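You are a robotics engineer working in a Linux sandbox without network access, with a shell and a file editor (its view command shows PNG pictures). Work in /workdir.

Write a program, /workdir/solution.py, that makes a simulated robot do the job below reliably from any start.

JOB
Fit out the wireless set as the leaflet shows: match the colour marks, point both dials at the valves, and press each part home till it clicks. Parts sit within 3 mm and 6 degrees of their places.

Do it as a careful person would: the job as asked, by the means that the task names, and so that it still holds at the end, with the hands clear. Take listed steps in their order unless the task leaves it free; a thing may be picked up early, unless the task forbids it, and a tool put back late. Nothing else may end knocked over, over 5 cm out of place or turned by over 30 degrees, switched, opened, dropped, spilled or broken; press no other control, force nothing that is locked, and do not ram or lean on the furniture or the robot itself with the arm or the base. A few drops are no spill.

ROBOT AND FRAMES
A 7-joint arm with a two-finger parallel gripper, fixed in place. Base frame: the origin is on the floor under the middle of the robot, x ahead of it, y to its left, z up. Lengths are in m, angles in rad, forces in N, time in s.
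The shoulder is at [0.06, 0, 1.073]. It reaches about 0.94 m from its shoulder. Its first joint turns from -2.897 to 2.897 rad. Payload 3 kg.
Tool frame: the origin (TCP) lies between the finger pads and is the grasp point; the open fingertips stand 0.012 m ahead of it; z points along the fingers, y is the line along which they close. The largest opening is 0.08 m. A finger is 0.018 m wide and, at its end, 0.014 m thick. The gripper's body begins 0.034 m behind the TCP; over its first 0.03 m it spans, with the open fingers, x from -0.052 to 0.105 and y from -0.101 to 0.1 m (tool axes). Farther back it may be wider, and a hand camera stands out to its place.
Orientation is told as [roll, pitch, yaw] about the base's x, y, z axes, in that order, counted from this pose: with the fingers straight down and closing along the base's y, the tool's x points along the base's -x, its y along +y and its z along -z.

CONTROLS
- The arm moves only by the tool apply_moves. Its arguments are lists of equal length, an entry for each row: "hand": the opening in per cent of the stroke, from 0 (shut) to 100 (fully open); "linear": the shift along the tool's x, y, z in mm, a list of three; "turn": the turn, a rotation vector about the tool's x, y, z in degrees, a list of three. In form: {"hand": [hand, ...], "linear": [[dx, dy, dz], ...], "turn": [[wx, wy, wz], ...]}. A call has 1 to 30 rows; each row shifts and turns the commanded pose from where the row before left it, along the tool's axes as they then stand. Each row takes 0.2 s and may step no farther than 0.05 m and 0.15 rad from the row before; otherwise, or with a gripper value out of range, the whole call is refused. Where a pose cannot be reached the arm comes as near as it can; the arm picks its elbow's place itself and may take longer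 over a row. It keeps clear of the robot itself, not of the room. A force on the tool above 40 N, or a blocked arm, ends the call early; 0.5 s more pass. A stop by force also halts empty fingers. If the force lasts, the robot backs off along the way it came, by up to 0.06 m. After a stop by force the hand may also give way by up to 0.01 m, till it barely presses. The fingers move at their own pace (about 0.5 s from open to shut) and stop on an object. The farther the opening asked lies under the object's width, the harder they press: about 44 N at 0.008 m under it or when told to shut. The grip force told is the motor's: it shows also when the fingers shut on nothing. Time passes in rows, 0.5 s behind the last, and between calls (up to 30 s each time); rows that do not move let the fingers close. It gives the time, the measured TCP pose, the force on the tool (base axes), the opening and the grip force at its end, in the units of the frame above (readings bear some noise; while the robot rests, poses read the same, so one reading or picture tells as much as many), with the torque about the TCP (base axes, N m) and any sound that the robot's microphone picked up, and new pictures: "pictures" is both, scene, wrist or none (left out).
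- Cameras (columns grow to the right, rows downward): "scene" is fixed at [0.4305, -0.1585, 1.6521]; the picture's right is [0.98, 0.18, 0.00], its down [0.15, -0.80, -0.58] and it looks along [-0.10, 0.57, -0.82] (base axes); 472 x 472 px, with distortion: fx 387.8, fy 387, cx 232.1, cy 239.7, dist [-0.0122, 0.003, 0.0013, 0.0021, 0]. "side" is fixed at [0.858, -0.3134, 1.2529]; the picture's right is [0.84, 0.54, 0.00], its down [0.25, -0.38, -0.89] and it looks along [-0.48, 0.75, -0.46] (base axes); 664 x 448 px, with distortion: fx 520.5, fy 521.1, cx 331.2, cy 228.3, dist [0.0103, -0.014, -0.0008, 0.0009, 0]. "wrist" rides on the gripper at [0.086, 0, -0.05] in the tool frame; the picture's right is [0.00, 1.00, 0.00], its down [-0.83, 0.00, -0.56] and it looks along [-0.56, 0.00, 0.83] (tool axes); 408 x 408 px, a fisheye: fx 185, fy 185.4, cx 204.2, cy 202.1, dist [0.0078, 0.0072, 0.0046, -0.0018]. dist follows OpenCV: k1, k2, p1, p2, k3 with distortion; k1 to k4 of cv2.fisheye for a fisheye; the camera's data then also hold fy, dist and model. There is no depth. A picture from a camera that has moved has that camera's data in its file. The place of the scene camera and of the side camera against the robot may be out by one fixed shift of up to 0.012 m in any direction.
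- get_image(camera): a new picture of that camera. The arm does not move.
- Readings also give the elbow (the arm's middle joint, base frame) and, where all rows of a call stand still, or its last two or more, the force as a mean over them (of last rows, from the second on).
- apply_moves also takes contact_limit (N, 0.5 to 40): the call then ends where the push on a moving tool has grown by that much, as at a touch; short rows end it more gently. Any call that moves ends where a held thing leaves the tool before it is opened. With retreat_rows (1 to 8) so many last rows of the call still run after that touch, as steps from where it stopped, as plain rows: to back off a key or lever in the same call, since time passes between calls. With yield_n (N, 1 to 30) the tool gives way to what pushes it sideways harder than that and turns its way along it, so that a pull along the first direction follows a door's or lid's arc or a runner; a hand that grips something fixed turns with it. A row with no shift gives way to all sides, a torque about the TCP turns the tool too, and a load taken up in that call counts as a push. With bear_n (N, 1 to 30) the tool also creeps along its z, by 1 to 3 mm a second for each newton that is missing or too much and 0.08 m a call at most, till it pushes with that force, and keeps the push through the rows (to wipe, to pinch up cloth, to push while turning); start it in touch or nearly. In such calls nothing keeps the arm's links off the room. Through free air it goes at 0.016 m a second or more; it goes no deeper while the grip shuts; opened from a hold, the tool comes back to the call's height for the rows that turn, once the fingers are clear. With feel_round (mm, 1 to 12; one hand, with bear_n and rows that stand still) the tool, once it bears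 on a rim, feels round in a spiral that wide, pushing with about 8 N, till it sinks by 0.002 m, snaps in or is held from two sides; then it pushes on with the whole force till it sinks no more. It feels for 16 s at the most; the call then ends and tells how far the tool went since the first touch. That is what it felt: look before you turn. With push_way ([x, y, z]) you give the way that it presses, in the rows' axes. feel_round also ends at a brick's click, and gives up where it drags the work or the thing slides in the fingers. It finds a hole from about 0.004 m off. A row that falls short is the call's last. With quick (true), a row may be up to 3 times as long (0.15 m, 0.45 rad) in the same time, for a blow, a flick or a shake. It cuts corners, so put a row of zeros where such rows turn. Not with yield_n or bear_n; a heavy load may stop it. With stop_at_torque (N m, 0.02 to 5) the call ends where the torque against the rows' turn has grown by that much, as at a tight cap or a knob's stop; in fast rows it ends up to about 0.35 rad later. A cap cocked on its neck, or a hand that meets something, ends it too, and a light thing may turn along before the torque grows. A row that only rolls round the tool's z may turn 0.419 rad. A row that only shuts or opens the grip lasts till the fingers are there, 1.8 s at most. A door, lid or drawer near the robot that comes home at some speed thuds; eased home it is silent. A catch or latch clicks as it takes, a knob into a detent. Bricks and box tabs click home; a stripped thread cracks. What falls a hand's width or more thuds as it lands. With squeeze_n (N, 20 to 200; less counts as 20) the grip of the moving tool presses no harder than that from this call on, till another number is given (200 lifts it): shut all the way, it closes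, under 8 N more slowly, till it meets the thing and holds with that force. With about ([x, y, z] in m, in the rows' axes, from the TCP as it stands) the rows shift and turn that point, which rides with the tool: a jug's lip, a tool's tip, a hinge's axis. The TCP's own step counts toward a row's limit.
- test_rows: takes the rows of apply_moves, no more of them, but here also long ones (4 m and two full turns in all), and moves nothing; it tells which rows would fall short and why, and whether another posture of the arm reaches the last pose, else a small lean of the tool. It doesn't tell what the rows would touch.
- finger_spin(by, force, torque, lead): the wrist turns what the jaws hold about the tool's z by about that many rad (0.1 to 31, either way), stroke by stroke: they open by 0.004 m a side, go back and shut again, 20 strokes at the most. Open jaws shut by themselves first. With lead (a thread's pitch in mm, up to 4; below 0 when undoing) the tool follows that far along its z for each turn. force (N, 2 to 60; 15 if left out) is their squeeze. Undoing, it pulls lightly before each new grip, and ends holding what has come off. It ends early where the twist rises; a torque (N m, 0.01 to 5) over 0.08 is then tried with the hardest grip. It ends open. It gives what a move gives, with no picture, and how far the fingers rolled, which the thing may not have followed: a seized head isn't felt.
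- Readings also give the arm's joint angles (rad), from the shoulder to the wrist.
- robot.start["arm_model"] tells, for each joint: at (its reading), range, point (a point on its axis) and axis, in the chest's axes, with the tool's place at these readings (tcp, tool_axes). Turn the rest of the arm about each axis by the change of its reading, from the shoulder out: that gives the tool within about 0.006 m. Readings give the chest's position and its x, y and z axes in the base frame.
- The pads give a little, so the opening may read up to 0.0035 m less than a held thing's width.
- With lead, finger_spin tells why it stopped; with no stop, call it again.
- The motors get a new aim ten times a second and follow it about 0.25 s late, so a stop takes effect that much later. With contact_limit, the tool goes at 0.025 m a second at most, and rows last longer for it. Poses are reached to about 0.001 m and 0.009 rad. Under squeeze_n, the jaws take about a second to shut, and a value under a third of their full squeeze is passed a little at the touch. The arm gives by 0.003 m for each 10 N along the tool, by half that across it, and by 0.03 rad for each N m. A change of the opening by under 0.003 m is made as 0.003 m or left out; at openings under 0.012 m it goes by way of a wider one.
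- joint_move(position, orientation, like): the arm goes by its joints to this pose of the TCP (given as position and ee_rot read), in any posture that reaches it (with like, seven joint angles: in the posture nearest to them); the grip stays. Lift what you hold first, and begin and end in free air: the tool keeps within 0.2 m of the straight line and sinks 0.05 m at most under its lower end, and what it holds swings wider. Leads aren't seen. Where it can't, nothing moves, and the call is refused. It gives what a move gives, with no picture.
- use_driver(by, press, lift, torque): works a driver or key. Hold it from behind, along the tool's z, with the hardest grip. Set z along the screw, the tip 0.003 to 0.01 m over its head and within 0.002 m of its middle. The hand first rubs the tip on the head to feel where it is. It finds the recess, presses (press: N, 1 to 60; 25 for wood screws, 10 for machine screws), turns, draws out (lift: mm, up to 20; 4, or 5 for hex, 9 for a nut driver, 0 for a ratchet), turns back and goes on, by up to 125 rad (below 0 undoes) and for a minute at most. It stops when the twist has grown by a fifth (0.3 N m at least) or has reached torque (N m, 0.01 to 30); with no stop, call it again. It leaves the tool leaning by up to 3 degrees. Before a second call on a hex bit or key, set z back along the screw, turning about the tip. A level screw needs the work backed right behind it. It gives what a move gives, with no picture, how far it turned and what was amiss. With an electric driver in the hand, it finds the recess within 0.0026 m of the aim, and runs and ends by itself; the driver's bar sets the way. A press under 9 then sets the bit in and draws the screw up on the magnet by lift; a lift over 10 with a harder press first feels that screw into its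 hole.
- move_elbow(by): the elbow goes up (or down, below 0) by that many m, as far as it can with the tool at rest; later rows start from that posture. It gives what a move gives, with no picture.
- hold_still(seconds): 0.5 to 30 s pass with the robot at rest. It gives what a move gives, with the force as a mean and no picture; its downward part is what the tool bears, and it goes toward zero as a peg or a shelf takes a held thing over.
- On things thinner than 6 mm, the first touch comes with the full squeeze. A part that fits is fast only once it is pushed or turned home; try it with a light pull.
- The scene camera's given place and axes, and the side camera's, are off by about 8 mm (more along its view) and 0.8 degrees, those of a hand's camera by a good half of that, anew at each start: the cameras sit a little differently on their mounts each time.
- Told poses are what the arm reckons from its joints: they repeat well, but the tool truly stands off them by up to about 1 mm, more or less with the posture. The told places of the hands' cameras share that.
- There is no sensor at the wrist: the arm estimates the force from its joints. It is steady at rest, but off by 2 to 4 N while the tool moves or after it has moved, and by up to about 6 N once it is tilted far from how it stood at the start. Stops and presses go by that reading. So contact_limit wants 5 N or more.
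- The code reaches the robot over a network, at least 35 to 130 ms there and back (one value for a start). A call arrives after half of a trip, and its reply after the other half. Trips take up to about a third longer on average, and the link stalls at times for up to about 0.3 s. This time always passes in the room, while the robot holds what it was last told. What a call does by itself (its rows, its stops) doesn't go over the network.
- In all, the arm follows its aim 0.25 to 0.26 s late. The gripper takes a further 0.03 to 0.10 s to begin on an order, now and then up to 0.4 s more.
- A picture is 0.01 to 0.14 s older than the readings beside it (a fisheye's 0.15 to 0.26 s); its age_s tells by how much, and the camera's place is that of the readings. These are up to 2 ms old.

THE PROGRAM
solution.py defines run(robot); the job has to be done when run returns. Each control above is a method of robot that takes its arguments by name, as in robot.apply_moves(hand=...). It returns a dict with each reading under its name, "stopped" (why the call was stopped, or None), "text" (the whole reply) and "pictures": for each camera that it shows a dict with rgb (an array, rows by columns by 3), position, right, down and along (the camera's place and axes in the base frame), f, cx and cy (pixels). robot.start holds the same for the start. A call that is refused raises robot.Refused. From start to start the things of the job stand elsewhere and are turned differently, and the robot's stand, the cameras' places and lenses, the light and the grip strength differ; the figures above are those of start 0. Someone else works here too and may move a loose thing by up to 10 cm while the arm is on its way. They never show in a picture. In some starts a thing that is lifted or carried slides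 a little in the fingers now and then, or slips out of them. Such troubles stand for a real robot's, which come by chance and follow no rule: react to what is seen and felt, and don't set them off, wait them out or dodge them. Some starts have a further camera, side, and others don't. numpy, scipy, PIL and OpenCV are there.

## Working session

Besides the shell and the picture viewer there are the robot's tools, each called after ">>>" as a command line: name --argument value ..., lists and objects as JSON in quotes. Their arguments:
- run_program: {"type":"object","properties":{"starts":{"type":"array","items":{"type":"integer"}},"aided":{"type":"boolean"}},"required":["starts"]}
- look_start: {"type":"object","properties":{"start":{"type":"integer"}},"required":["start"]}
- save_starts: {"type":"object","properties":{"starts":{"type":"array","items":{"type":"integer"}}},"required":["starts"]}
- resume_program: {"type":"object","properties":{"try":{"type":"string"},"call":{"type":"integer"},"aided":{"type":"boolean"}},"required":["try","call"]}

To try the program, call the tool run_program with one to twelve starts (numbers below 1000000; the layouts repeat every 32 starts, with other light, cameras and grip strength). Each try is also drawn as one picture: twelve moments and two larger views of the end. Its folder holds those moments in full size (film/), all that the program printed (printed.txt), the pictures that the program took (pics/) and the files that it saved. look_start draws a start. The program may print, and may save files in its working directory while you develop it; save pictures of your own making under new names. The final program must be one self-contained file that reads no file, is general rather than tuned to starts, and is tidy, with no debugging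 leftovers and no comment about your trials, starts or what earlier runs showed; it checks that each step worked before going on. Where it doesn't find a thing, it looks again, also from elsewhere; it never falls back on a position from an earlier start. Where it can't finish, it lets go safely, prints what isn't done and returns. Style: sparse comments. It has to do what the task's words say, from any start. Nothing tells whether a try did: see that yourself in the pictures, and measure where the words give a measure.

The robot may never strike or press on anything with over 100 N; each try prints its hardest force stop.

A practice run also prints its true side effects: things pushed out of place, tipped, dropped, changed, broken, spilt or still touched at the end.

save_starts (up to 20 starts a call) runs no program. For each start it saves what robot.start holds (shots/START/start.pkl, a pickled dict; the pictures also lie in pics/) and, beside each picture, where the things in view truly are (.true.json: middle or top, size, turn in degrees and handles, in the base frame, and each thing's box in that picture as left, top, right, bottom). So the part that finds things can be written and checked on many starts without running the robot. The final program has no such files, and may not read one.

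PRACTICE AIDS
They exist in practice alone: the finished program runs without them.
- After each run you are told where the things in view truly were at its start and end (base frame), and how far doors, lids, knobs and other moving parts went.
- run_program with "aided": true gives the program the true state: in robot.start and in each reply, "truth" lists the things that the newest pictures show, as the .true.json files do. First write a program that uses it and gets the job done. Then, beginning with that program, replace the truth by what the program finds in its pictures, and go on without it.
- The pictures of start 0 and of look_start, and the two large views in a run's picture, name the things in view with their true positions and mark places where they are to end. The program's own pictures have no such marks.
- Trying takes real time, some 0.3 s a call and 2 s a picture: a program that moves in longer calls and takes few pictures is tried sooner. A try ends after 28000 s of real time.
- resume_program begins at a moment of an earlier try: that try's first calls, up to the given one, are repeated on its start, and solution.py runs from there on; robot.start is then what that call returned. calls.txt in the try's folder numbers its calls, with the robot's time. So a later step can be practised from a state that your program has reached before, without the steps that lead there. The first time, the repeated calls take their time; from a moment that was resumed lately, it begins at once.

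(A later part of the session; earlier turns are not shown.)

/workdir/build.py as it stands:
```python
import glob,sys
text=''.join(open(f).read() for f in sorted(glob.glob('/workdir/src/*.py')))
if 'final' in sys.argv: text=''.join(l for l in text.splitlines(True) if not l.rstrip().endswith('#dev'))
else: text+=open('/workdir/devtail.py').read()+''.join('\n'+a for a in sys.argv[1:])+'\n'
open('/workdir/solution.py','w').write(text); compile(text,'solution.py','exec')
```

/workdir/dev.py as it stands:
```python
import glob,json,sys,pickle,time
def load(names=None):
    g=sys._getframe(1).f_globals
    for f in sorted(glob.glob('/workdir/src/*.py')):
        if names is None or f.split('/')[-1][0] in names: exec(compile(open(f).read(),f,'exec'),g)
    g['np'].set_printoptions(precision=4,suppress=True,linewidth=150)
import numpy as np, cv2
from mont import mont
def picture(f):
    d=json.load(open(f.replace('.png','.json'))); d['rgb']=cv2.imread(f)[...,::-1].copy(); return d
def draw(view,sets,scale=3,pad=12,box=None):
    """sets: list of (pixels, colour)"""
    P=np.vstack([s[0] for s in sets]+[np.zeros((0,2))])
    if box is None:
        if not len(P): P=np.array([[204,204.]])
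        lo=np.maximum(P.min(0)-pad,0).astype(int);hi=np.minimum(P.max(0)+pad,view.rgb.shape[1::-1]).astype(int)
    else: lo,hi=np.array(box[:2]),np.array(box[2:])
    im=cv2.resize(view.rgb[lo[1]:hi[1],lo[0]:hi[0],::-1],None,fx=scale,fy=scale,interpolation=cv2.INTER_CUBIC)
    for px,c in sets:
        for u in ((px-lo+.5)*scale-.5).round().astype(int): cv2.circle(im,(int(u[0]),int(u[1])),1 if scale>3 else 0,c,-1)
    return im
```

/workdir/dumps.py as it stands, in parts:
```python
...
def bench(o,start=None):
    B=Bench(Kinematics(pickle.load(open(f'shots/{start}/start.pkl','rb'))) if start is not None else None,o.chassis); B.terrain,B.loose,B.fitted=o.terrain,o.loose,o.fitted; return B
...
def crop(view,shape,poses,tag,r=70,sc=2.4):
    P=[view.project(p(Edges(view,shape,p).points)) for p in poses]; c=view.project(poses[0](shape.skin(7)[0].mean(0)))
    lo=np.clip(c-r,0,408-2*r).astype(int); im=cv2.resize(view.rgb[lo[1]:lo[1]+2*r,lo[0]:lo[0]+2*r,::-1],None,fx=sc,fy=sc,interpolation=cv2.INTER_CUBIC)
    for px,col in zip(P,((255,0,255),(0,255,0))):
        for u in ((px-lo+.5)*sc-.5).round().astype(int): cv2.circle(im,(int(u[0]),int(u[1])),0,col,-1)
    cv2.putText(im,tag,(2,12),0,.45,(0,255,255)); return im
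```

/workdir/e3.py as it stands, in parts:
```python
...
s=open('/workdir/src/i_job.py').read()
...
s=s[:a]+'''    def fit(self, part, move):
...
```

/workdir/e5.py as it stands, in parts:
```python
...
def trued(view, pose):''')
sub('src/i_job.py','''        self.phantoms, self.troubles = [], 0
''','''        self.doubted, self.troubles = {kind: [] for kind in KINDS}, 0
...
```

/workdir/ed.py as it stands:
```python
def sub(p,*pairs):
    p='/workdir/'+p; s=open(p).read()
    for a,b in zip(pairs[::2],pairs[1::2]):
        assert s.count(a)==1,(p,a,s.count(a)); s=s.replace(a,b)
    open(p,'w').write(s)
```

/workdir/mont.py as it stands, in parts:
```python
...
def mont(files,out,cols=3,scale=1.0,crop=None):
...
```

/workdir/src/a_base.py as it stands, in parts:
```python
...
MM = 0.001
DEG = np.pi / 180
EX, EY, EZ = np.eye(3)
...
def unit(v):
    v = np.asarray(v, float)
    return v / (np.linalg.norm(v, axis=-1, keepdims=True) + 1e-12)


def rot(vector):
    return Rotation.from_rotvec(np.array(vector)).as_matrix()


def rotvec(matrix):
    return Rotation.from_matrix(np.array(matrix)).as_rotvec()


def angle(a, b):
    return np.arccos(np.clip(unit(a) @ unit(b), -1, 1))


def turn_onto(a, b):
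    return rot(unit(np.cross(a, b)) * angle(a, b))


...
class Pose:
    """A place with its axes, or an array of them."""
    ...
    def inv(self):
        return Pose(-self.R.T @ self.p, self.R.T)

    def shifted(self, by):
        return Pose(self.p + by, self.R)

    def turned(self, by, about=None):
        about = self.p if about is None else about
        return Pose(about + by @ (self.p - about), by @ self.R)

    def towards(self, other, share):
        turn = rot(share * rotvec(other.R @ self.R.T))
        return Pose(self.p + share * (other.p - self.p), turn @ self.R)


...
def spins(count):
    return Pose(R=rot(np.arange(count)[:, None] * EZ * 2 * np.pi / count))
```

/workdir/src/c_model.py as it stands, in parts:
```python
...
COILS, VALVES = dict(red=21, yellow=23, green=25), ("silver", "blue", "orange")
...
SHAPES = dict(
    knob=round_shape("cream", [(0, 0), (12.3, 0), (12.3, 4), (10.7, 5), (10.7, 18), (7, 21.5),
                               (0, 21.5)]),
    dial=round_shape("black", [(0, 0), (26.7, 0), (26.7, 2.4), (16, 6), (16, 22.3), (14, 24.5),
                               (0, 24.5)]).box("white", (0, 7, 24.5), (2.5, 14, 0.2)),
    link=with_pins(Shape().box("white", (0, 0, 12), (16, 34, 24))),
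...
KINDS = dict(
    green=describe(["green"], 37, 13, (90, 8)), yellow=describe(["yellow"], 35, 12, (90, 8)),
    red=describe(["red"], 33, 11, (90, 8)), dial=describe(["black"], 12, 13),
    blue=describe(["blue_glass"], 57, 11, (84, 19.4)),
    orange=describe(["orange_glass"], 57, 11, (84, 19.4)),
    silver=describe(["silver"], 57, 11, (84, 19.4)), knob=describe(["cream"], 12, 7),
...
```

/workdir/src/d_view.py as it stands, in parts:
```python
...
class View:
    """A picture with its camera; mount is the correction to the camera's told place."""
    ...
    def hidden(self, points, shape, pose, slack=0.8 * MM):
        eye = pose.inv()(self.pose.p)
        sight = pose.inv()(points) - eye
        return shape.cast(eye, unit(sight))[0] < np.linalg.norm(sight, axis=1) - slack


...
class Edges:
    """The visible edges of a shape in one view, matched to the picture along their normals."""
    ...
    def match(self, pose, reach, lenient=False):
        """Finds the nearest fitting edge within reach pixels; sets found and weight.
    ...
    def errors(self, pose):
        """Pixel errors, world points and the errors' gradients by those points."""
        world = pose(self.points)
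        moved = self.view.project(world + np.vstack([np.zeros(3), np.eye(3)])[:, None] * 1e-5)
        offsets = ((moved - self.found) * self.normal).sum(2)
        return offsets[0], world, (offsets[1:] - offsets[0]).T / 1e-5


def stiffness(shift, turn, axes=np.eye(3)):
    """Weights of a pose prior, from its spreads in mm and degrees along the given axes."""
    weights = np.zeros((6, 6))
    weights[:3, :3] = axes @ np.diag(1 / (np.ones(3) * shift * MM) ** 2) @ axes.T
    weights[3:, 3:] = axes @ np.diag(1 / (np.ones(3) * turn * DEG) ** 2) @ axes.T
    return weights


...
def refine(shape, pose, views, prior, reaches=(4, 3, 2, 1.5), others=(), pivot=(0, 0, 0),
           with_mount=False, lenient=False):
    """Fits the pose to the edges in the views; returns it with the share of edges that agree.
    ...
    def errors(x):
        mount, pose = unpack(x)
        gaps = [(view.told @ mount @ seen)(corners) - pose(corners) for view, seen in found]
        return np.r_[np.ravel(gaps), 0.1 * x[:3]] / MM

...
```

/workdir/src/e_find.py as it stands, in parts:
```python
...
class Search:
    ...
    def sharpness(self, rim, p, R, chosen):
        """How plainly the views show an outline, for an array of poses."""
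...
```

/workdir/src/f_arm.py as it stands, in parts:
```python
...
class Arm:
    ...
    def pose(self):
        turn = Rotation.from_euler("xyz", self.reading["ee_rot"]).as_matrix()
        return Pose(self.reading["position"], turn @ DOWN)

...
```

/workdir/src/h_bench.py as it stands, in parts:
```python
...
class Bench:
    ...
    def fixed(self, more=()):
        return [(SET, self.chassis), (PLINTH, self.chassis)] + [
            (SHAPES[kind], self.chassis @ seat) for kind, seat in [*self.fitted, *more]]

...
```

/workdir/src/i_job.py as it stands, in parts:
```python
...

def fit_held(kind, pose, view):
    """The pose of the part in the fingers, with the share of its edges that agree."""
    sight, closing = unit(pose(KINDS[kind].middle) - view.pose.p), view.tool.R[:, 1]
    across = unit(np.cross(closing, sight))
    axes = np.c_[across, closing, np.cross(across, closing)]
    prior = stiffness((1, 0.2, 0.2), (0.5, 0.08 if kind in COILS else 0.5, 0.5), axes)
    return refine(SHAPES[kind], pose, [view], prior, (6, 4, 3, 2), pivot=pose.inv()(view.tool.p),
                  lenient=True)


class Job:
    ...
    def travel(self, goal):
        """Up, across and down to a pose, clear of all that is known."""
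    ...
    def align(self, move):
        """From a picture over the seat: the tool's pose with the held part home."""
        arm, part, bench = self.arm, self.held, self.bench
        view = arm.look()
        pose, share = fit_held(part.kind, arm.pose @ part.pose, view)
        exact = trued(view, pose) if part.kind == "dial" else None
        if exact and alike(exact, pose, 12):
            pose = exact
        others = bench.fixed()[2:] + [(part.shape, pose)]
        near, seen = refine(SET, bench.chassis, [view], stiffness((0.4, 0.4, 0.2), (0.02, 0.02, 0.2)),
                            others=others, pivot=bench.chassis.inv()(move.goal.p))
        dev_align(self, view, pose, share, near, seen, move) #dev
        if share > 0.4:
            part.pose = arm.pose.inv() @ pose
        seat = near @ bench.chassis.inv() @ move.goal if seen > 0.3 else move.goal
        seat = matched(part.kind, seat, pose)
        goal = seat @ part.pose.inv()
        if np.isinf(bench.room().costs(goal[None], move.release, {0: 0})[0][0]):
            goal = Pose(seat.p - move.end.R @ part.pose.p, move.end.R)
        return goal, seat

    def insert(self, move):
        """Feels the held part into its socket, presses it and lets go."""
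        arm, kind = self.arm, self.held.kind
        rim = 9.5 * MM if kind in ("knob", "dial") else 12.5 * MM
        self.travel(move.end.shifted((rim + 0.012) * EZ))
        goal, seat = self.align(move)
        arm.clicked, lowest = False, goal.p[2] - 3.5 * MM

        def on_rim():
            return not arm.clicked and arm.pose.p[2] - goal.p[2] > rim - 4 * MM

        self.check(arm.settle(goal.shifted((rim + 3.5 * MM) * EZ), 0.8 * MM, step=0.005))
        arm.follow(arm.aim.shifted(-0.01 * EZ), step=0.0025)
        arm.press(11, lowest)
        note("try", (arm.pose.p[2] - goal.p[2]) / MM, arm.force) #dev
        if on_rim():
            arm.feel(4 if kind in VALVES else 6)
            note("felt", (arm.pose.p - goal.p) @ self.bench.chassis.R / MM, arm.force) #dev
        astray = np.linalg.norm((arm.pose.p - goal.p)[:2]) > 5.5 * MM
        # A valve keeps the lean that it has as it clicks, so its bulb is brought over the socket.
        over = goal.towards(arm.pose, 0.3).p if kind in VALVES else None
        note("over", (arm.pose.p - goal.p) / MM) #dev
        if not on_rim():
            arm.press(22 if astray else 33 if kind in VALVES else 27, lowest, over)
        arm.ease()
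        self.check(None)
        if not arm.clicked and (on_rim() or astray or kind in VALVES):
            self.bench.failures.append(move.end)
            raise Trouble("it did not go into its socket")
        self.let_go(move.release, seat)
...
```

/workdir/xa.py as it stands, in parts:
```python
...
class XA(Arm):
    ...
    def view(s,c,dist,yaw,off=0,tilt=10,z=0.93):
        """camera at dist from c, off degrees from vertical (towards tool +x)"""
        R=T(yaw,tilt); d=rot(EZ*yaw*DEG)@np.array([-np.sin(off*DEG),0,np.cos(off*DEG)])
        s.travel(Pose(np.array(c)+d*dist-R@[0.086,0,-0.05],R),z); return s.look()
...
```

```bash
cd /workdir; cat > t72.py <<'E'
import pickle,numpy as np
np.set_printoptions(precision=2,suppress=True,linewidth=170)
Dn=pickle.load(open('valves.pkl','rb')); R=pickle.load(open('vf.pkl','rb')); T=np.array([d['truth'][0]['tilt'] for d in Dn])
def pick(r,margin,lam):
    o=r[0][0]; L=r[1]; s=L[:,1]-lam*np.abs(L[:,2]); b=L[s.argmax()]
    return b if s.max()>o[1]+margin else o
for lam in (0,.005,.01,.015):
  for margin in (0.02,.03,.04,.05,.06,.08):
    F=np.array([pick(r,margin,lam) for r in R]); e=F[:,4]-T
    print(lam,margin,'false>2.5:',(e[T<3]>2).sum(),(e[T<3]>3).sum(),'missed>2:',(e[T>2]<-2).sum(),(e[T>2]<-3).sum(),'rms %.2f'%np.sqrt((e**2).mean()))
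for d,r,t in zip(Dn,R,T):
    b=pick(r,.04,.005)
    if abs(b[4]-t)>2.2: print(d['f'][5:22],d['part'][0][:3],t,'old',r[0][0,:5],'best',b[:5],b[8:])
E
python3 t72.py
```

```text
0 0.02 false>2.5: 82 69 missed>2: 2 1 rms 2.27
0 0.03 false>2.5: 76 64 missed>2: 2 1 rms 2.19
0 0.04 false>2.5: 69 59 missed>2: 3 2 rms 2.12
0 0.05 false>2.5: 56 49 missed>2: 4 3 rms 1.95
0 0.06 false>2.5: 48 42 missed>2: 6 3 rms 1.84
0 0.08 false>2.5: 24 23 missed>2: 12 5 rms 1.51
0.005 0.02 false>2.5: 65 49 missed>2: 2 1 rms 1.80
0.005 0.03 false>2.5: 55 43 missed>2: 2 1 rms 1.70
0.005 0.04 false>2.5: 46 37 missed>2: 5 3 rms 1.61
0.005 0.05 false>2.5: 36 29 missed>2: 8 5 rms 1.53
0.005 0.06 false>2.5: 29 25 missed>2: 9 5 rms 1.46
0.005 0.08 false>2.5: 15 13 missed>2: 16 8 rms 1.28
0.01 0.02 false>2.5: 47 35 missed>2: 4 2 rms 1.49
0.01 0.03 false>2.5: 38 30 missed>2: 6 4 rms 1.44
0.01 0.04 false>2.5: 36 29 missed>2: 9 6 rms 1.44
0.01 0.05 false>2.5: 26 21 missed>2: 11 7 rms 1.32
0.01 0.06 false>2.5: 19 16 missed>2: 14 8 rms 1.26
0.01 0.08 false>2.5: 11 10 missed>2: 16 8 rms 1.15
0.015 0.02 false>2.5: 38 29 missed>2: 8 5 rms 1.42
0.015 0.03 false>2.5: 31 24 missed>2: 11 7 rms 1.37
0.015 0.04 false>2.5: 26 20 missed>2: 12 8 rms 1.32
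0.015 0.05 false>2.5: 21 17 missed>2: 14 8 rms 1.27
0.015 0.06 false>2.5: 13 12 missed>2: 15 8 rms 1.17
0.015 0.08 false>2.5: 6 5 missed>2: 16 8 rms 1.03
021_start1/d0606_ sil 2 old [ 0.57  0.17 -0.04  0.13  0.24] best [ 0.64  0.26 -4.24 -2.67  5.23] [-0.84  0.11 -1.01]
021_start10/d0560 sil 1 old [ 0.45  0.18  0.03 -0.54  0.55] best [0.6  0.27 0.96 5.67 5.74] [-0.75 -0.11 -1.14]
021_start10/d0591 blu 0 old [ 0.75  0.38 -0.14 -0.23  0.33] best [ 0.89  0.54 -5.72  0.61  5.55] [0.4  0.37 0.69]
021_start2/d0532_ ora 6 old [ 0.76  0.48 -0.15  1.07  0.95] best [ 0.76  0.48 -0.15  1.07  0.95] [-1.3   0.18 -1.78]
021_start24/d0602 sil 4 old [ 0.71  0.34 -0.18 -0.9   0.78] best [ 0.71  0.34 -0.18 -0.9   0.78] [-0.15 -0.12 -0.18]
021_start6/d0481_ ora 1 old [ 0.77  0.42  0.53 -0.03  0.5 ] best [ 0.89  0.52 -4.71 -0.76  4.9 ] [-0.15 -0.05 -0.32]
021_start6/d0502_ sil 0 old [ 0.19  0.06 -0.08 -0.51  0.35] best [ 0.39  0.12  3.08 -4.65  5.46] [ 0.66 -0.02  0.81]
021_start6/d0535_ blu 1 old [0.71 0.34 0.19 0.31 0.42] best [ 0.84  0.47  4.31 -2.02  5.  ] [0.32 0.18 1.04]
022_start15/d0515 sil 1 old [ 0.65  0.19 -0.09 -0.04  0.26] best [ 0.65  0.24 -0.8  -5.4   5.58] [-0.99 -0.09 -1.26]
022_start15/d0548 blu 0 old [ 0.85  0.38  0.32 -0.36  0.53] best [ 0.92  0.55 -5.99  0.16  5.91] [-0.47  0.38 -0.72]
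022_start17/d0491 ora 1 old [ 0.83  0.58 -0.02  0.04  0.29] best [0.83 0.63 0.59 3.4  3.41] [-0.38  0.05 -0.13]
022_start19/d0963 sil 1 old [0.39 0.09 0.03 0.16 0.19] best [ 0.45  0.16 -0.36  6.02  6.04] [0.16 0.01 0.35]
022_start25/d0638 blu 0 old [ 0.69  0.33  0.37 -0.02  0.45] best [ 0.86  0.49 -5.02 -1.53  5.17] [-0.43  0.03 -0.3 ]
024_start18/d0643 sil 0 old [0.36 0.11 0.18 1.26 1.12] best [0.46 0.19 1.34 2.23 2.43] [0.04 0.04 0.21]
024_start18/d0789 sil 0 old [ 0.66  0.3  -0.48  0.25  0.68] best [ 0.72  0.37 -2.39  0.07  2.42] [-0.56  0.2  -0.38]
024_start21/d0565 ora 0 old [0.72 0.39 0.47 0.19 0.61] best [0.71 0.47 3.32 0.05 3.34] [-0.69  0.17 -1.33]
024_start21/d0591 sil 1 old [ 0.32  0.08 -0.17  0.    0.17] best [0.39 0.16 2.34 4.11 4.66] [-0.05  0.02 -0.1 ]
024_start21/d0622 blu 1 old [0.71 0.29 0.73 0.23 0.7 ] best [0.81 0.43 8.15 0.96 8.16] [-0.84  0.42 -1.76]
024_start27/d0569 ora 0 old [ 0.7   0.36 -0.01 -0.15  0.48] best [ 0.81  0.43 -3.65 -0.22  3.99] [-0.49  0.23 -1.08]
024_start27/d0644 sil 1 old [ 0.45  0.13 -0.08  0.15  0.34] best [ 0.5   0.18 -0.15  3.51  3.66] [0.15 0.06 0.22]
024_start29/d0625 ora 1 old [ 0.82  0.54  0.02 -0.01  0.03] best [ 0.88  0.61  3.88 -3.96  5.54] [0.06 0.19 0.18]
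024_start7/d0631_ sil 0 old [ 0.71  0.27 -0.04  0.09  0.16] best [ 0.75  0.36 -4.66 -0.26  4.8 ] [-0.48 -0.   -0.73]
025_start34/d0559 sil 1 old [ 0.46  0.16 -0.03 -0.12  0.16] best [ 0.53  0.23 -3.11  5.06  5.98] [0.11 0.01 0.17]
025_start35/d0892 blu 0 old [ 0.65  0.3  -0.06 -0.39  0.28] best [0.8  0.43 5.67 0.38 5.89] [ 0.26  0.34 -0.22]
025_start41/d0566 sil 1 old [ 0.73  0.3   0.24 -0.04  0.44] best [ 0.71  0.37  4.94 -0.16  5.14] [-0.67  0.02 -1.08]
026_start47/d0662 sil 3 old [ 0.46  0.21 -0.18  0.37  0.62] best [ 0.46  0.21 -0.18  0.37  0.62] [-0.69  0.02 -1.01]
026_start48/d0439 blu 0 old [ 0.78  0.42  0.93 -0.04  0.92] best [0.92 0.53 8.41 0.46 8.35] [-0.45  0.21 -1.12]
026_start49/d0582 ora 4 old [ 0.68  0.42  0.24 -1.19  1.19] best [ 0.68  0.42  0.24 -1.19  1.19] [ 0.46 -0.16  0.61]
026_start50/d0562 sil 0 old [ 0.44  0.15  0.14 -0.26  0.17] best [0.52 0.19 0.05 4.78 4.88] [-0.28 -0.07 -0.11]
026_start51/d0505 sil 1 old [ 0.46  0.13 -0.07 -0.21  0.37] best [ 0.52  0.21 -3.67  5.6   6.59] [ 0.09 -0.01  0.26]
028_start57/d0728 blu 1 old [0.77 0.32 0.84 0.14 0.76] best [0.79 0.45 7.5  1.13 7.5 ] [-1.36  0.07 -2.04]
028_start59/d0557 sil 1 old [ 0.53  0.16 -0.02 -0.24  0.26] best [0.47 0.22 1.63 5.26 5.49] [-0.8  -0.15 -0.91]
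028_start59/d0592 blu 1 old [ 0.84  0.45 -0.36 -0.4   0.54] best [ 0.9   0.54 -5.87  2.21  6.39] [ 0.07 -0.03 -0.24]
028_start65/d0649 sil 1 old [ 0.32  0.06 -0.12  0.2   0.22] best [ 0.34  0.14 -0.71  5.34  5.36] [ 0.31 -0.03  0.38]
028_start65/d0681 blu 1 old [ 0.62  0.27 -0.01 -0.05  0.11] best [ 0.74  0.39 -3.01 -2.97  4.23] [-0.11 -0.08 -0.66]
031_start67/d0542 sil 1 old [ 0.69  0.31 -0.01 -0.11  0.04] best [ 0.75  0.37 -4.18  0.65  4.23] [-0.13  0.01 -0.1 ]
031_start67/d0572 blu 0 old [0.87 0.36 0.74 0.01 0.77] best [ 0.83  0.49 -5.15  0.7   5.19] [-0.79  0.   -1.13]
031_start70/d0489 ora 0 old [ 0.72  0.4  -0.15 -0.45  0.7 ] best [ 0.91  0.55 -4.   -2.99  5.08] [-0.66  0.29 -0.34]
031_start70/d0589 blu 0 old [0.77 0.38 0.18 0.26 0.21] best [ 0.84  0.58 -5.84  1.96  6.16] [-0.3   0.04 -0.36]
031_start74/d0606 sil 0 old [ 0.35  0.08 -0.05  0.09  0.25] best [ 0.42  0.15 -0.58  4.6   4.61] [-0.03 -0.03  0.24]
031_start91/d0618 sil 1 old [ 0.46  0.16  0.09 -0.03  0.03] best [ 0.52  0.22 -0.38  3.98  4.01] [-0.95 -0.08 -1.43]
031_start91/d0651 blu 0 old [ 0.77  0.39 -0.31  0.07  0.41] best [ 0.88  0.46 -3.46  0.6   3.58] [-0.23  0.2  -0.84]
031_start93/d0547 ora 1 old [ 0.8   0.59 -0.03  0.01  0.11] best [ 0.88  0.65 -3.85  2.82  4.72] [ 0.17  0.2  -0.38]
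034_start79/d0548 blu 0 old [ 0.78  0.38  1.11 -0.35  1.01] best [ 0.89  0.48 -2.24 -1.92  2.91] [-0.62  0.04 -1.4 ]
034_start84/d0624 ora 1 old [ 0.88  0.54  0.01 -0.    0.06] best [ 0.91  0.64  0.4  -3.61  3.57] [ 0.57 -0.07 -0.32]
034_start85/d0523 blu 1 old [0.83 0.35 0.11 0.34 0.35] best [ 0.86  0.47 -4.63  2.73  5.55] [-0.61  0.09 -0.9 ]
034_start87/d0537 blu 5 old [ 0.52  0.29  0.06 -0.54  0.45] best [ 0.52  0.29  0.06 -0.54  0.45] [ 0.35 -0.16  0.37]
034_start88/d0712 ora 0 old [ 0.8   0.6  -0.01  0.    0.1 ] best [ 0.87  0.72 -0.28  4.14  4.25] [-0.13 -0.48 -0.27]
```

```bash
cd /workdir; cat > t73.py <<'E'
from dumps import *
Dn=pickle.load(open('valves.pkl','rb')); R=pickle.load(open('vf.pkl','rb')); T=np.array([d['truth'][0]['tilt'] for d in Dn])
def pick(r,margin,lam):
    o=r[0][0]; L=r[1]; s=L[:,1]-lam*np.abs(L[:,2]); b=L[s.argmax()]
    return b if s.max()>o[1]+margin else o
A=[];ims=[]
for d,r,t in zip(Dn,R,T):
    a,p,Rr,w,mp,mR=d['views'][0]; v=View(a,Pose(mp,mR),Pose(p,Rr),w); k=d['part'][0]; P=Pose(*d['part'][1:])
    an=angle(v.pose.p-P(EZ*.057),P.R[:,2])/DEG; b=pick(r,.04,.005); A.append((an,t,b[4]))
    if b[4]-t>2.2 and len(ims)<20 and np.random.rand()<.5: ims.append(crop(v,SHAPES[k],[P],'%s t%d a%.0f'%(d['f'][5:16],t,an),95,1.7))
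A=np.array(A); pickle.dump(A[:,0],open('vang.pkl','wb'))
for lo in range(0,120,10):
    m=(A[:,0]>=lo)&(A[:,0]<lo+10); print(lo,m.sum(),'tilted',(A[m,1]>2).sum(),'false',(A[m,2]-A[m,1]>2).sum(),'missed',(A[m,2]-A[m,1]<-2).sum())
mont(ims,'v/a.png',5,1)
E
python3 t73.py
```

```text
0 8 tilted 0 false 4 missed 0
10 4 tilted 0 false 1 missed 0
20 37 tilted 2 false 17 missed 0
30 24 tilted 1 false 4 missed 0
40 4 tilted 1 false 0 missed 0
50 45 tilted 4 false 0 missed 0
60 78 tilted 6 false 1 missed 1
70 29 tilted 2 false 0 missed 0
80 160 tilted 14 false 16 missed 3
90 43 tilted 3 false 3 missed 1
100 5 tilted 1 false 0 missed 0
110 9 tilted 0 false 0 missed 0
```

View /workdir/v/a.png

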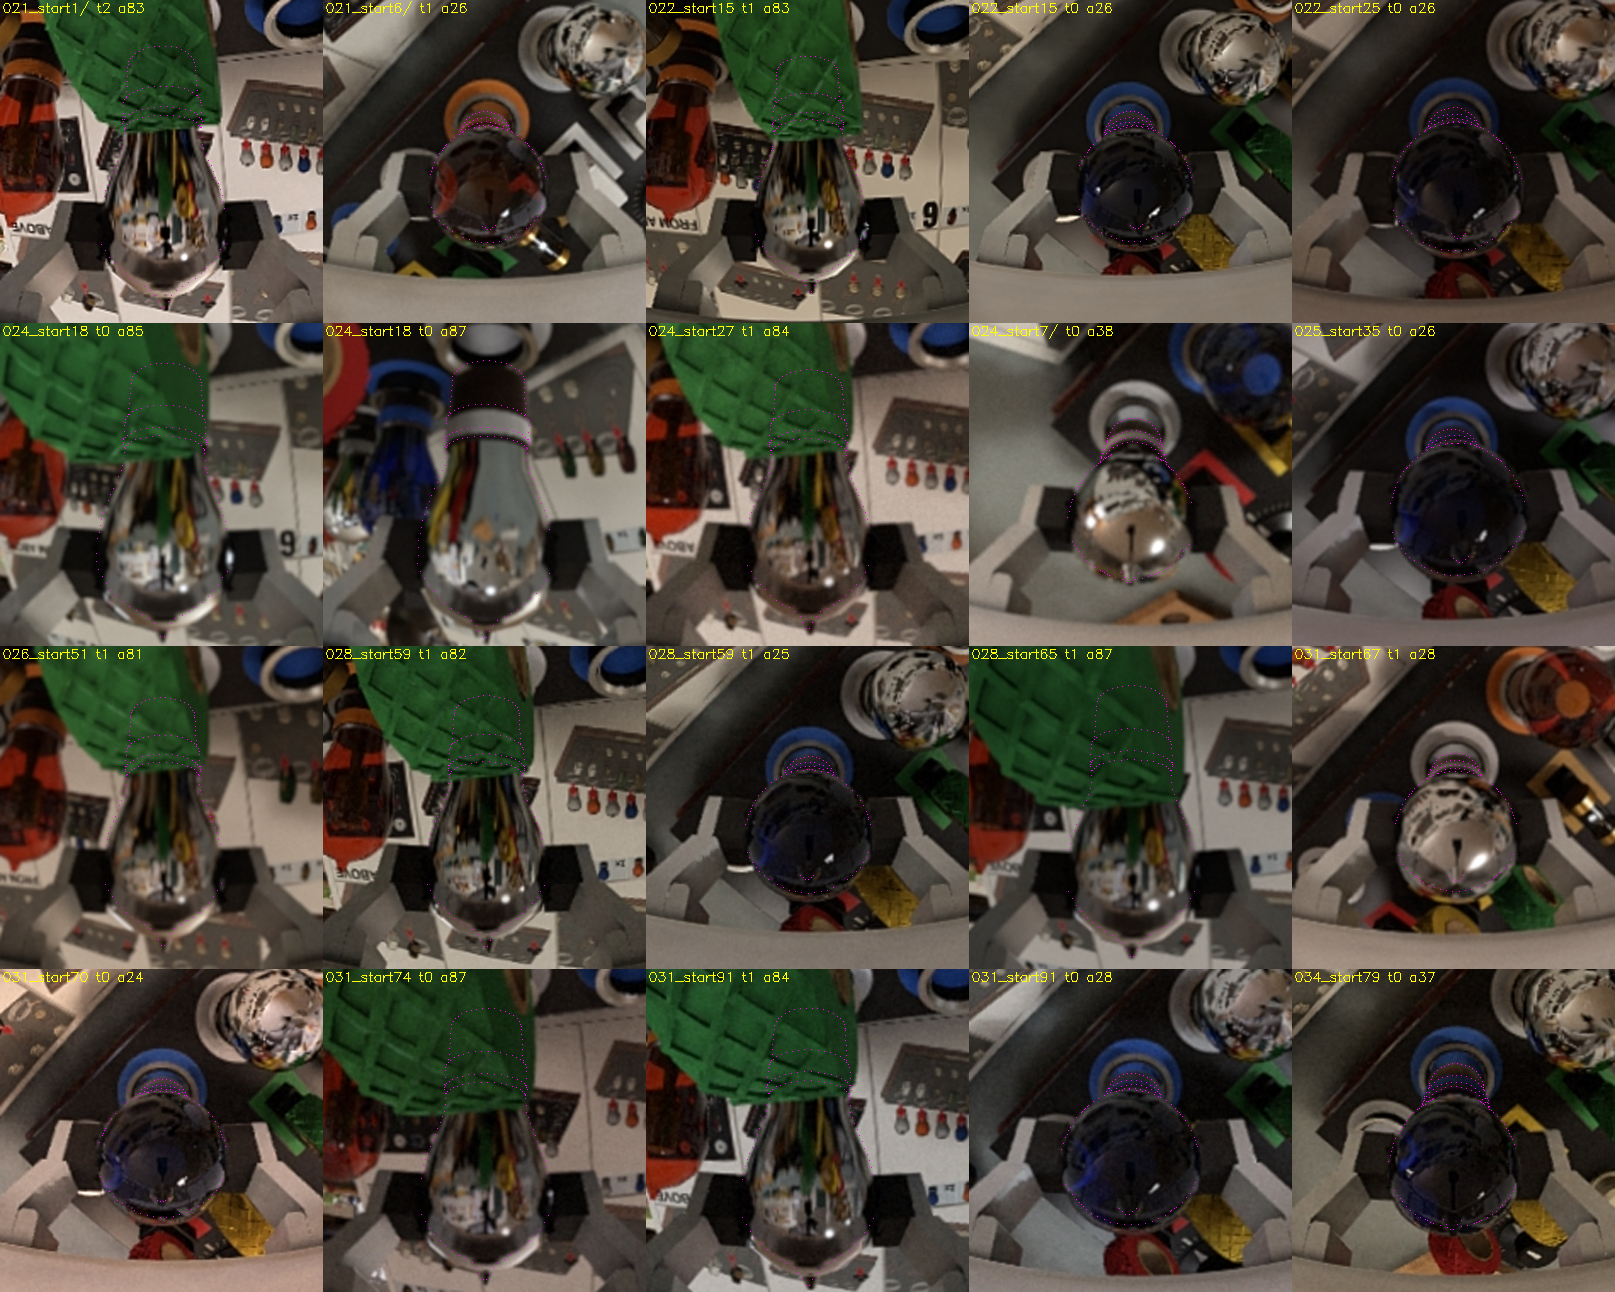

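```bash
cd /workdir; python3 - <<'E'
from ed import sub
sub('src/i_job.py', '''def fit_held(kind, pose, view):
    """The pose of the part in the fingers, with the share of its edges that agree."""
    sight, closing = unit(pose(KINDS[kind].middle) - view.pose.p), view.tool.R[:, 1]
    across = unit(np.cross(closing, sight))
    axes = np.c_[across, closing, np.cross(across, closing)]
    prior = stiffness((1, 0.2, 0.2), (0.5, 0.08 if kind in COILS else 0.5, 0.5), axes)
    return refine(SHAPES[kind], pose, [view], prior, (6, 4, 3, 2), pivot=pose.inv()(view.tool.p),
                  lenient=True)
''', '''def sharpness(shape, pose, view):
    """How closely the picture's edges follow those of a shape."""
    edges = Edges(view, shape, pose)
    edges.match(pose, 2, lenient=True)
    return np.mean(edges.weight * np.exp(-0.5 * (edges.errors(pose)[0] / 0.6) ** 2))


def fit_held(kind, pose, view, others):
    """The pose of the part in the fingers, with the share of its edges that agree."""
    shape, pivot = SHAPES[kind], pose.inv()(view.tool.p)
    sight, closing = unit(pose(KINDS[kind].middle) - view.pose.p), view.tool.R[:, 1]
    across = unit(np.cross(closing, sight))
    axes = np.c_[across, closing, np.cross(across, closing)]
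    prior = stiffness((1, 0.2, 0.2), (0.5, 0.08 if kind in COILS else 0.5, 0.5), axes)
    fit = refine(shape, pose, [view], prior, (6, 4, 3, 2), pivot=pivot, lenient=True)
    foot = pose(np.array([[0, 0, 8], [0, 0, 20]]) * MM)
    if (kind not in VALVES or abs(sight @ pose.R[:, 2]) > 0.75
            or any(view.hidden(foot, *other, 2 * MM).any() for other in others)):
        return fit
    # Seen from its side, a valve also shows whether it has swung between the pads.
    best, prior = sharpness(shape, fit[0], view) + 0.03, stiffness((1, 0.3, 0.5), 3, axes)
    for turn in (0, 0, 0), *spins(8)(4 * DEG * EX):
        swung = pose @ Pose().turned(rot(np.array(turn)), pivot)
        other = refine(shape, swung, [view], prior, (5, 4, 3, 2, 2), pivot=pivot, lenient=True)
        score = sharpness(shape, other[0], view) - 0.003 * abs(other[0].R[:, 2] @ np.cross(closing, pose.R[:, 2])) / DEG
        if score > best:
            best, fit = score, other
    return fit
''')
E
sed -n 1,104p src/a_base.py | sed -n '/^class Pose/,$p'
```

```text
class Pose:
    """A place with its axes, or an array of them."""

    def __init__(self, p=(0, 0, 0), R=np.eye(3)):
        p, R = np.array(p, float), np.array(R, float)
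        size = np.broadcast_shapes(p.shape[:-1], R.shape[:-2])
        self.p, self.R = np.broadcast_to(p, (*size, 3)), np.broadcast_to(R, (*size, 3, 3))

    def __call__(self, points):
        origin = self.p if self.p.ndim == 1 else self.p[..., None, :]
        return np.asarray(points) @ self.R.swapaxes(-1, -2) + origin

    def __matmul__(self, other):
        return Pose(self.p + (self.R @ other.p[..., None])[..., 0], self.R @ other.R)

    def __getitem__(self, index):
        return Pose(self.p[index], self.R[index])

    def inv(self):
        return Pose(-self.R.T @ self.p, self.R.T)

    def shifted(self, by):
        return Pose(self.p + by, self.R)

    def turned(self, by, about=None):
        about = self.p if about is None else about
        return Pose(about + by @ (self.p - about), by @ self.R)

    def towards(self, other, share):
        turn = rot(share * rotvec(other.R @ self.R.T))
        return Pose(self.p + share * (other.p - self.p), turn @ self.R)


def alike(a, b, degrees):
    """Whether the axes of two poses, or arrays of them, differ by less than so many degrees."""
    return (a.R * b.R).sum((-1, -2)) > 1 + 2 * np.cos(degrees * DEG)


def stack(poses):
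    return Pose([pose.p for pose in poses], [pose.R for pose in poses])


def spins(count):
    return Pose(R=rot(np.arange(count)[:, None] * EZ * 2 * np.pi / count))
```

```bash
cd /workdir; grep -n "^EX\|EX, \|EY, EZ" src/a_base.py; python3 - <<'E'
from ed import sub
sub('src/i_job.py', '''    best, prior = sharpness(shape, fit[0], view) + 0.03, stiffness((1, 0.3, 0.5), 3, axes)
    for turn in (0, 0, 0), *spins(8)(4 * DEG * EX):
        swung = pose @ Pose().turned(rot(np.array(turn)), pivot)
        other = refine(shape, swung, [view], prior, (5, 4, 3, 2, 2), pivot=pivot, lenient=True)
        score = sharpness(shape, other[0], view) - 0.003 * abs(other[0].R[:, 2] @ np.cross(closing, pose.R[:, 2])) / DEG
        if score > best:
            best, fit = score, other
    return fit
''', '''    prior = stiffness((1, 0.3, 0.5), 3, axes)
    fits = [refine(shape, pose.turned(rot(pose.R @ turn), view.tool.p), [view], prior,
                   (5, 4, 3, 2, 2), pivot=pivot, lenient=True)
            for turn in (0 * EY, *spins(8).R @ EY * 4 * DEG)]
    return max(fit, *fits, key=lambda one: sharpness(shape, one[0], view) + 0.03 * (one is fit))
''')
sub('src/i_job.py', 'pose, share = fit_held(part.kind, arm.pose @ part.pose, view)', 'pose, share = fit_held(part.kind, arm.pose @ part.pose, view, bench.fixed()[2:])')
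E
cat > t74.py <<'E'
from dumps import *
import time,sys
from multiprocessing import Pool
Dn=pickle.load(open('valves.pkl','rb'))
def job(d):
    a,p,R,w,mp,mR=d['views'][0]; view=View(a,Pose(mp,mR),Pose(p,R),w); kind=d['part'][0]; pose=Pose(*d['part'][1:]); S=Pose(*d['chassis'])
    others=[(SHAPES[k],S@Pose(q)) for k,q in d['fitted']]; t=time.time()
    f,sh=fit_held(kind,pose,view,others); r=rotvec(turn_onto(pose.R[:,2],f.R[:,2]))/DEG
    return d['truth'][0]['tilt'],angle(f.R[:,2],EZ)/DEG,sh,time.time()-t,r@view.tool.R[:,1]
if __name__=='__main__':
    R=np.array(Pool(2).map(job,Dn)); A=pickle.load(open('vang.pkl','rb')); e=R[:,1]-R[:,0]; print('rms',np.sqrt((e**2).mean()),'time',R[:,3].max(), np.histogram(e,np.arange(-6.5,7))[0])
    for d,r,a in zip(Dn,R,A):
        if abs(r[1]-r[0])>1.8: print(d['f'][5:22],d['part'][0][:3],r,round(a))
E
python3 t74.py
```

```text
20:EX, EY, EZ = np.eye(3)
rms 0.8116819043856701 time 0.650017499923706 [  0   2   0   2   8 119 227  79  11   1   0   0   0]
021_start2/d0502_ sil [ 6.   3.9  0.8  0.5 -3.5] 73
021_start2/d0532_ ora [ 6.   0.9  0.8  0.5 -0.2] 69
021_start5/d0515_ sil [ 2.   0.2  0.5  0.  -0. ] 30
021_start5/d0595_ sil [ 2.   3.8  0.7  0.5 -3.8] 89
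022_start14/d0670 sil [ 0.   2.1  0.7  0.5 -1.9] 93
022_start28/d0598 sil [3.  1.  0.6 0.  0.2] 33
024_start18/d0789 sil [ 0.   2.4  0.7  0.4 -2.4] 87
024_start21/d0565 ora [0.  3.3 0.7 0.4 3.3] 63
024_start27/d0430 sil [ 1.   3.1  0.7  0.5 -2.7] 90
025_start36/d0493 sil [ 3.   1.1  0.7  0.4 -0.1] 53
025_start40/d0589 blu [1.  3.5 0.9 0.4 3.5] 61
026_start49/d0582 ora [4.  1.2 0.7 0.4 0.2] 86
026_start51/d0606 sil [ 1.   3.2  0.7  0.6 -3. ] 83
028_start53/d0460 blu [4.  5.9 0.9 0.5 5.9] 42
028_start61/d0653 sil [ 3.   1.   0.8  0.  -0.7] 27
028_start62/d0799 sil [ 0.   1.9  0.8  0.5 -1.9] 95
031_start73/d0749 sil [ 4.   0.9  0.7  0.  -0.4] 28
034_start87/d0537 blu [5.  0.4 0.5 0.  0.1] 91
```

```bash
cd /workdir; python3 - <<'E'
from ed import sub
sub('src/i_job.py', '''        self.travel(move.end.shifted((rim + 0.012) * EZ))
''', '''        self.travel(move.end.shifted((rim + (0.036 if kind in VALVES else 0.012)) * EZ))
''', '''        over = goal.towards(arm.pose, 0.3).p if kind in VALVES else None
''', '''        bulb = seat(0.06 * EZ) - goal.R @ self.held.pose(0.06 * EZ)
        over = bulb + 0.25 * (arm.pose.p - goal.p) if kind in VALVES else None
''')
E
sed -n '/    def align/,/    def press_home/p' src/i_job.py; grep -n "def costs" -A48 src/g_plan.py
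```

```text
    def align(self, move):
        """From a picture over the seat: the tool's pose with the held part home."""
        arm, part, bench = self.arm, self.held, self.bench
        view = arm.look()
        pose, share = fit_held(part.kind, arm.pose @ part.pose, view, bench.fixed()[2:])
        exact = trued(view, pose) if part.kind == "dial" else None
        if exact and alike(exact, pose, 12):
            pose = exact
        others = bench.fixed()[2:] + [(part.shape, pose)]
        near, seen = refine(SET, bench.chassis, [view], stiffness((0.4, 0.4, 0.2), (0.02, 0.02, 0.2)),
                            others=others, pivot=bench.chassis.inv()(move.goal.p))
        dev_align(self, view, pose, share, near, seen, move) #dev
        if share > 0.4:
            part.pose = arm.pose.inv() @ pose
        seat = near @ bench.chassis.inv() @ move.goal if seen > 0.3 else move.goal
        seat = matched(part.kind, seat, pose)
        goal = seat @ part.pose.inv()
        if np.isinf(bench.room().costs(goal[None], move.release, {0: 0})[0][0]):
            goal = Pose(seat.p - move.end.R @ part.pose.p, move.end.R)
        return goal, seat

    def insert(self, move):
        """Feels the held part into its socket, presses it and lets go."""
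        arm, kind = self.arm, self.held.kind
        rim = 9.5 * MM if kind in ("knob", "dial") else 12.5 * MM
        self.travel(move.end.shifted((rim + (0.036 if kind in VALVES else 0.012)) * EZ))
        goal, seat = self.align(move)
        arm.clicked, lowest = False, goal.p[2] - 3.5 * MM

        def on_rim():
            return not arm.clicked and arm.pose.p[2] - goal.p[2] > rim - 4 * MM

        self.check(arm.settle(goal.shifted((rim + 3.5 * MM) * EZ), 0.8 * MM, step=0.005))
        arm.follow(arm.aim.shifted(-0.01 * EZ), step=0.0025)
        arm.press(11, lowest)
        note("try", (arm.pose.p[2] - goal.p[2]) / MM, arm.force) #dev
        if on_rim():
            arm.feel(4 if kind in VALVES else 6)
            note("felt", (arm.pose.p - goal.p) @ self.bench.chassis.R / MM, arm.force) #dev
        astray = np.linalg.norm((arm.pose.p - goal.p)[:2]) > 5.5 * MM
        # A valve keeps the lean that it has as it clicks, so its bulb is brought over the socket.
        bulb = seat(0.06 * EZ) - goal.R @ self.held.pose(0.06 * EZ)
        over = bulb + 0.25 * (arm.pose.p - goal.p) if kind in VALVES else None
        note("over", (arm.pose.p - goal.p) / MM) #dev
        if not on_rim():
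            arm.press(22 if astray else 33 if kind in VALVES else 27, lowest, over)
        arm.ease()
        self.check(None)
        if not arm.clicked and (on_rim() or astray or kind in VALVES):
            self.bench.failures.append(move.end)
            raise Trouble("it did not go into its socket")
        self.let_go(move.release, seat)

    def press_home(self, part):
185:    def costs(self, tools, widths, gaps=None):
186-        """The cost of each tool pose (inf where it cannot be taken) and the opening for it."""
187-        size, gaps = tools.p.shape[:-1], gaps or self.GAPS
188-        tools = Pose(tools.p.reshape(-1, 3), tools.R.reshape(-1, 3, 3))
189-        widths = np.broadcast_to(widths, size).ravel()
190-        cost, opening = np.full(len(widths), np.inf), widths.astype(float)
191-        free = np.flatnonzero((tools.R[:, 2, 2] < -0.3) & (np.abs(tools.R[:, 2, 1]) < 0.55))
192-        free = free[self.clearance(tools[free], BODY[::13]) > 0]
193-        for gap, penalty in gaps.items():
194-            some = free[(cost[free] > penalty) & (widths[free] + gap <= 0.08)]
195-            kept = self.clearance(tools[some], finger_points(widths[some] + gap), graze=True)
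196-            better = self.PENALTIES[kept] + penalty < cost[some]
197-            cost[some[better]] = self.PENALTIES[kept[better]] + penalty
198-            opening[some[better]] = widths[some[better]] + gap
199-        free = np.flatnonzero(np.isfinite(cost))
200-        cost[free] += self.PENALTIES[self.clearance(tools[free], BODY)]
201-        free = np.flatnonzero(np.isfinite(cost))
202-        if len(free):
203-            cost[free] += self.strain(tools[free]) + 3 * np.abs(tools.R[free, 2, 1])
204-        for failed in self.failures:
205-            near = np.linalg.norm((tools.p - failed.p) * [1, 1, 0.15], axis=1) < 0.013
206-            parallel = np.abs(tools.R[:, :, 1] @ failed.R[:, 1]) > 0.97
207-            cost += near * (parallel + 2 * alike(tools, failed, 18))
208-        return cost.reshape(size), opening.reshape(size)
209-
210-    def holds(self, grasps, poses, gaps=None):
211-        """Costs and openings of each grasp (columns) on a part at each pose (rows)."""
212-        return self.costs(poses[:, None] @ grasps.tool, grasps.width, gaps)
213-
214-    def placings(self, kind, seat):
215-        """The fitting grasps, with what they cost at a seat."""
216-        grasps = fitting_grasps(kind)
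217-        cost = self.holds(grasps, seat @ symmetries(kind), SEAT_GAPS)[0].min(0)
218-        return grasps.best(grasps.cost + cost, 200)
219-
220-    def open_spots(self, count):
221-        """Places on the table with the most room around them, within easy reach."""
222-        terrain = self.terrain
223-        free = (self.height[::2, ::2] < 5 * MM) & terrain.table
224-        room = cv2.distanceTransform(np.uint8(free), cv2.DIST_L2, 5) * terrain.CELL
225-        places = terrain.points(np.ones_like(free), 0).reshape(*free.shape, 3)
226-        reach = np.linalg.norm((places - self.kinematics.shoulder)[..., :2], axis=2)
227-        awkward = 0.2 * np.abs(reach - 0.54) + 0.04 * np.abs(terrain.places[..., 0])
228-        merit = np.where(room > 0.045, np.minimum(room, 0.085) - awkward, -np.inf)
229-        while count and np.isfinite(merit.max()):
230-            spot, count = places[np.unravel_index(merit.argmax(), merit.shape)], count - 1
231-            merit[np.linalg.norm(places - spot, axis=2) < 0.09] = -np.inf
232-            yield spot
233-
```

```bash
cd /workdir; python3 build.py
```

```text
(no output)
```

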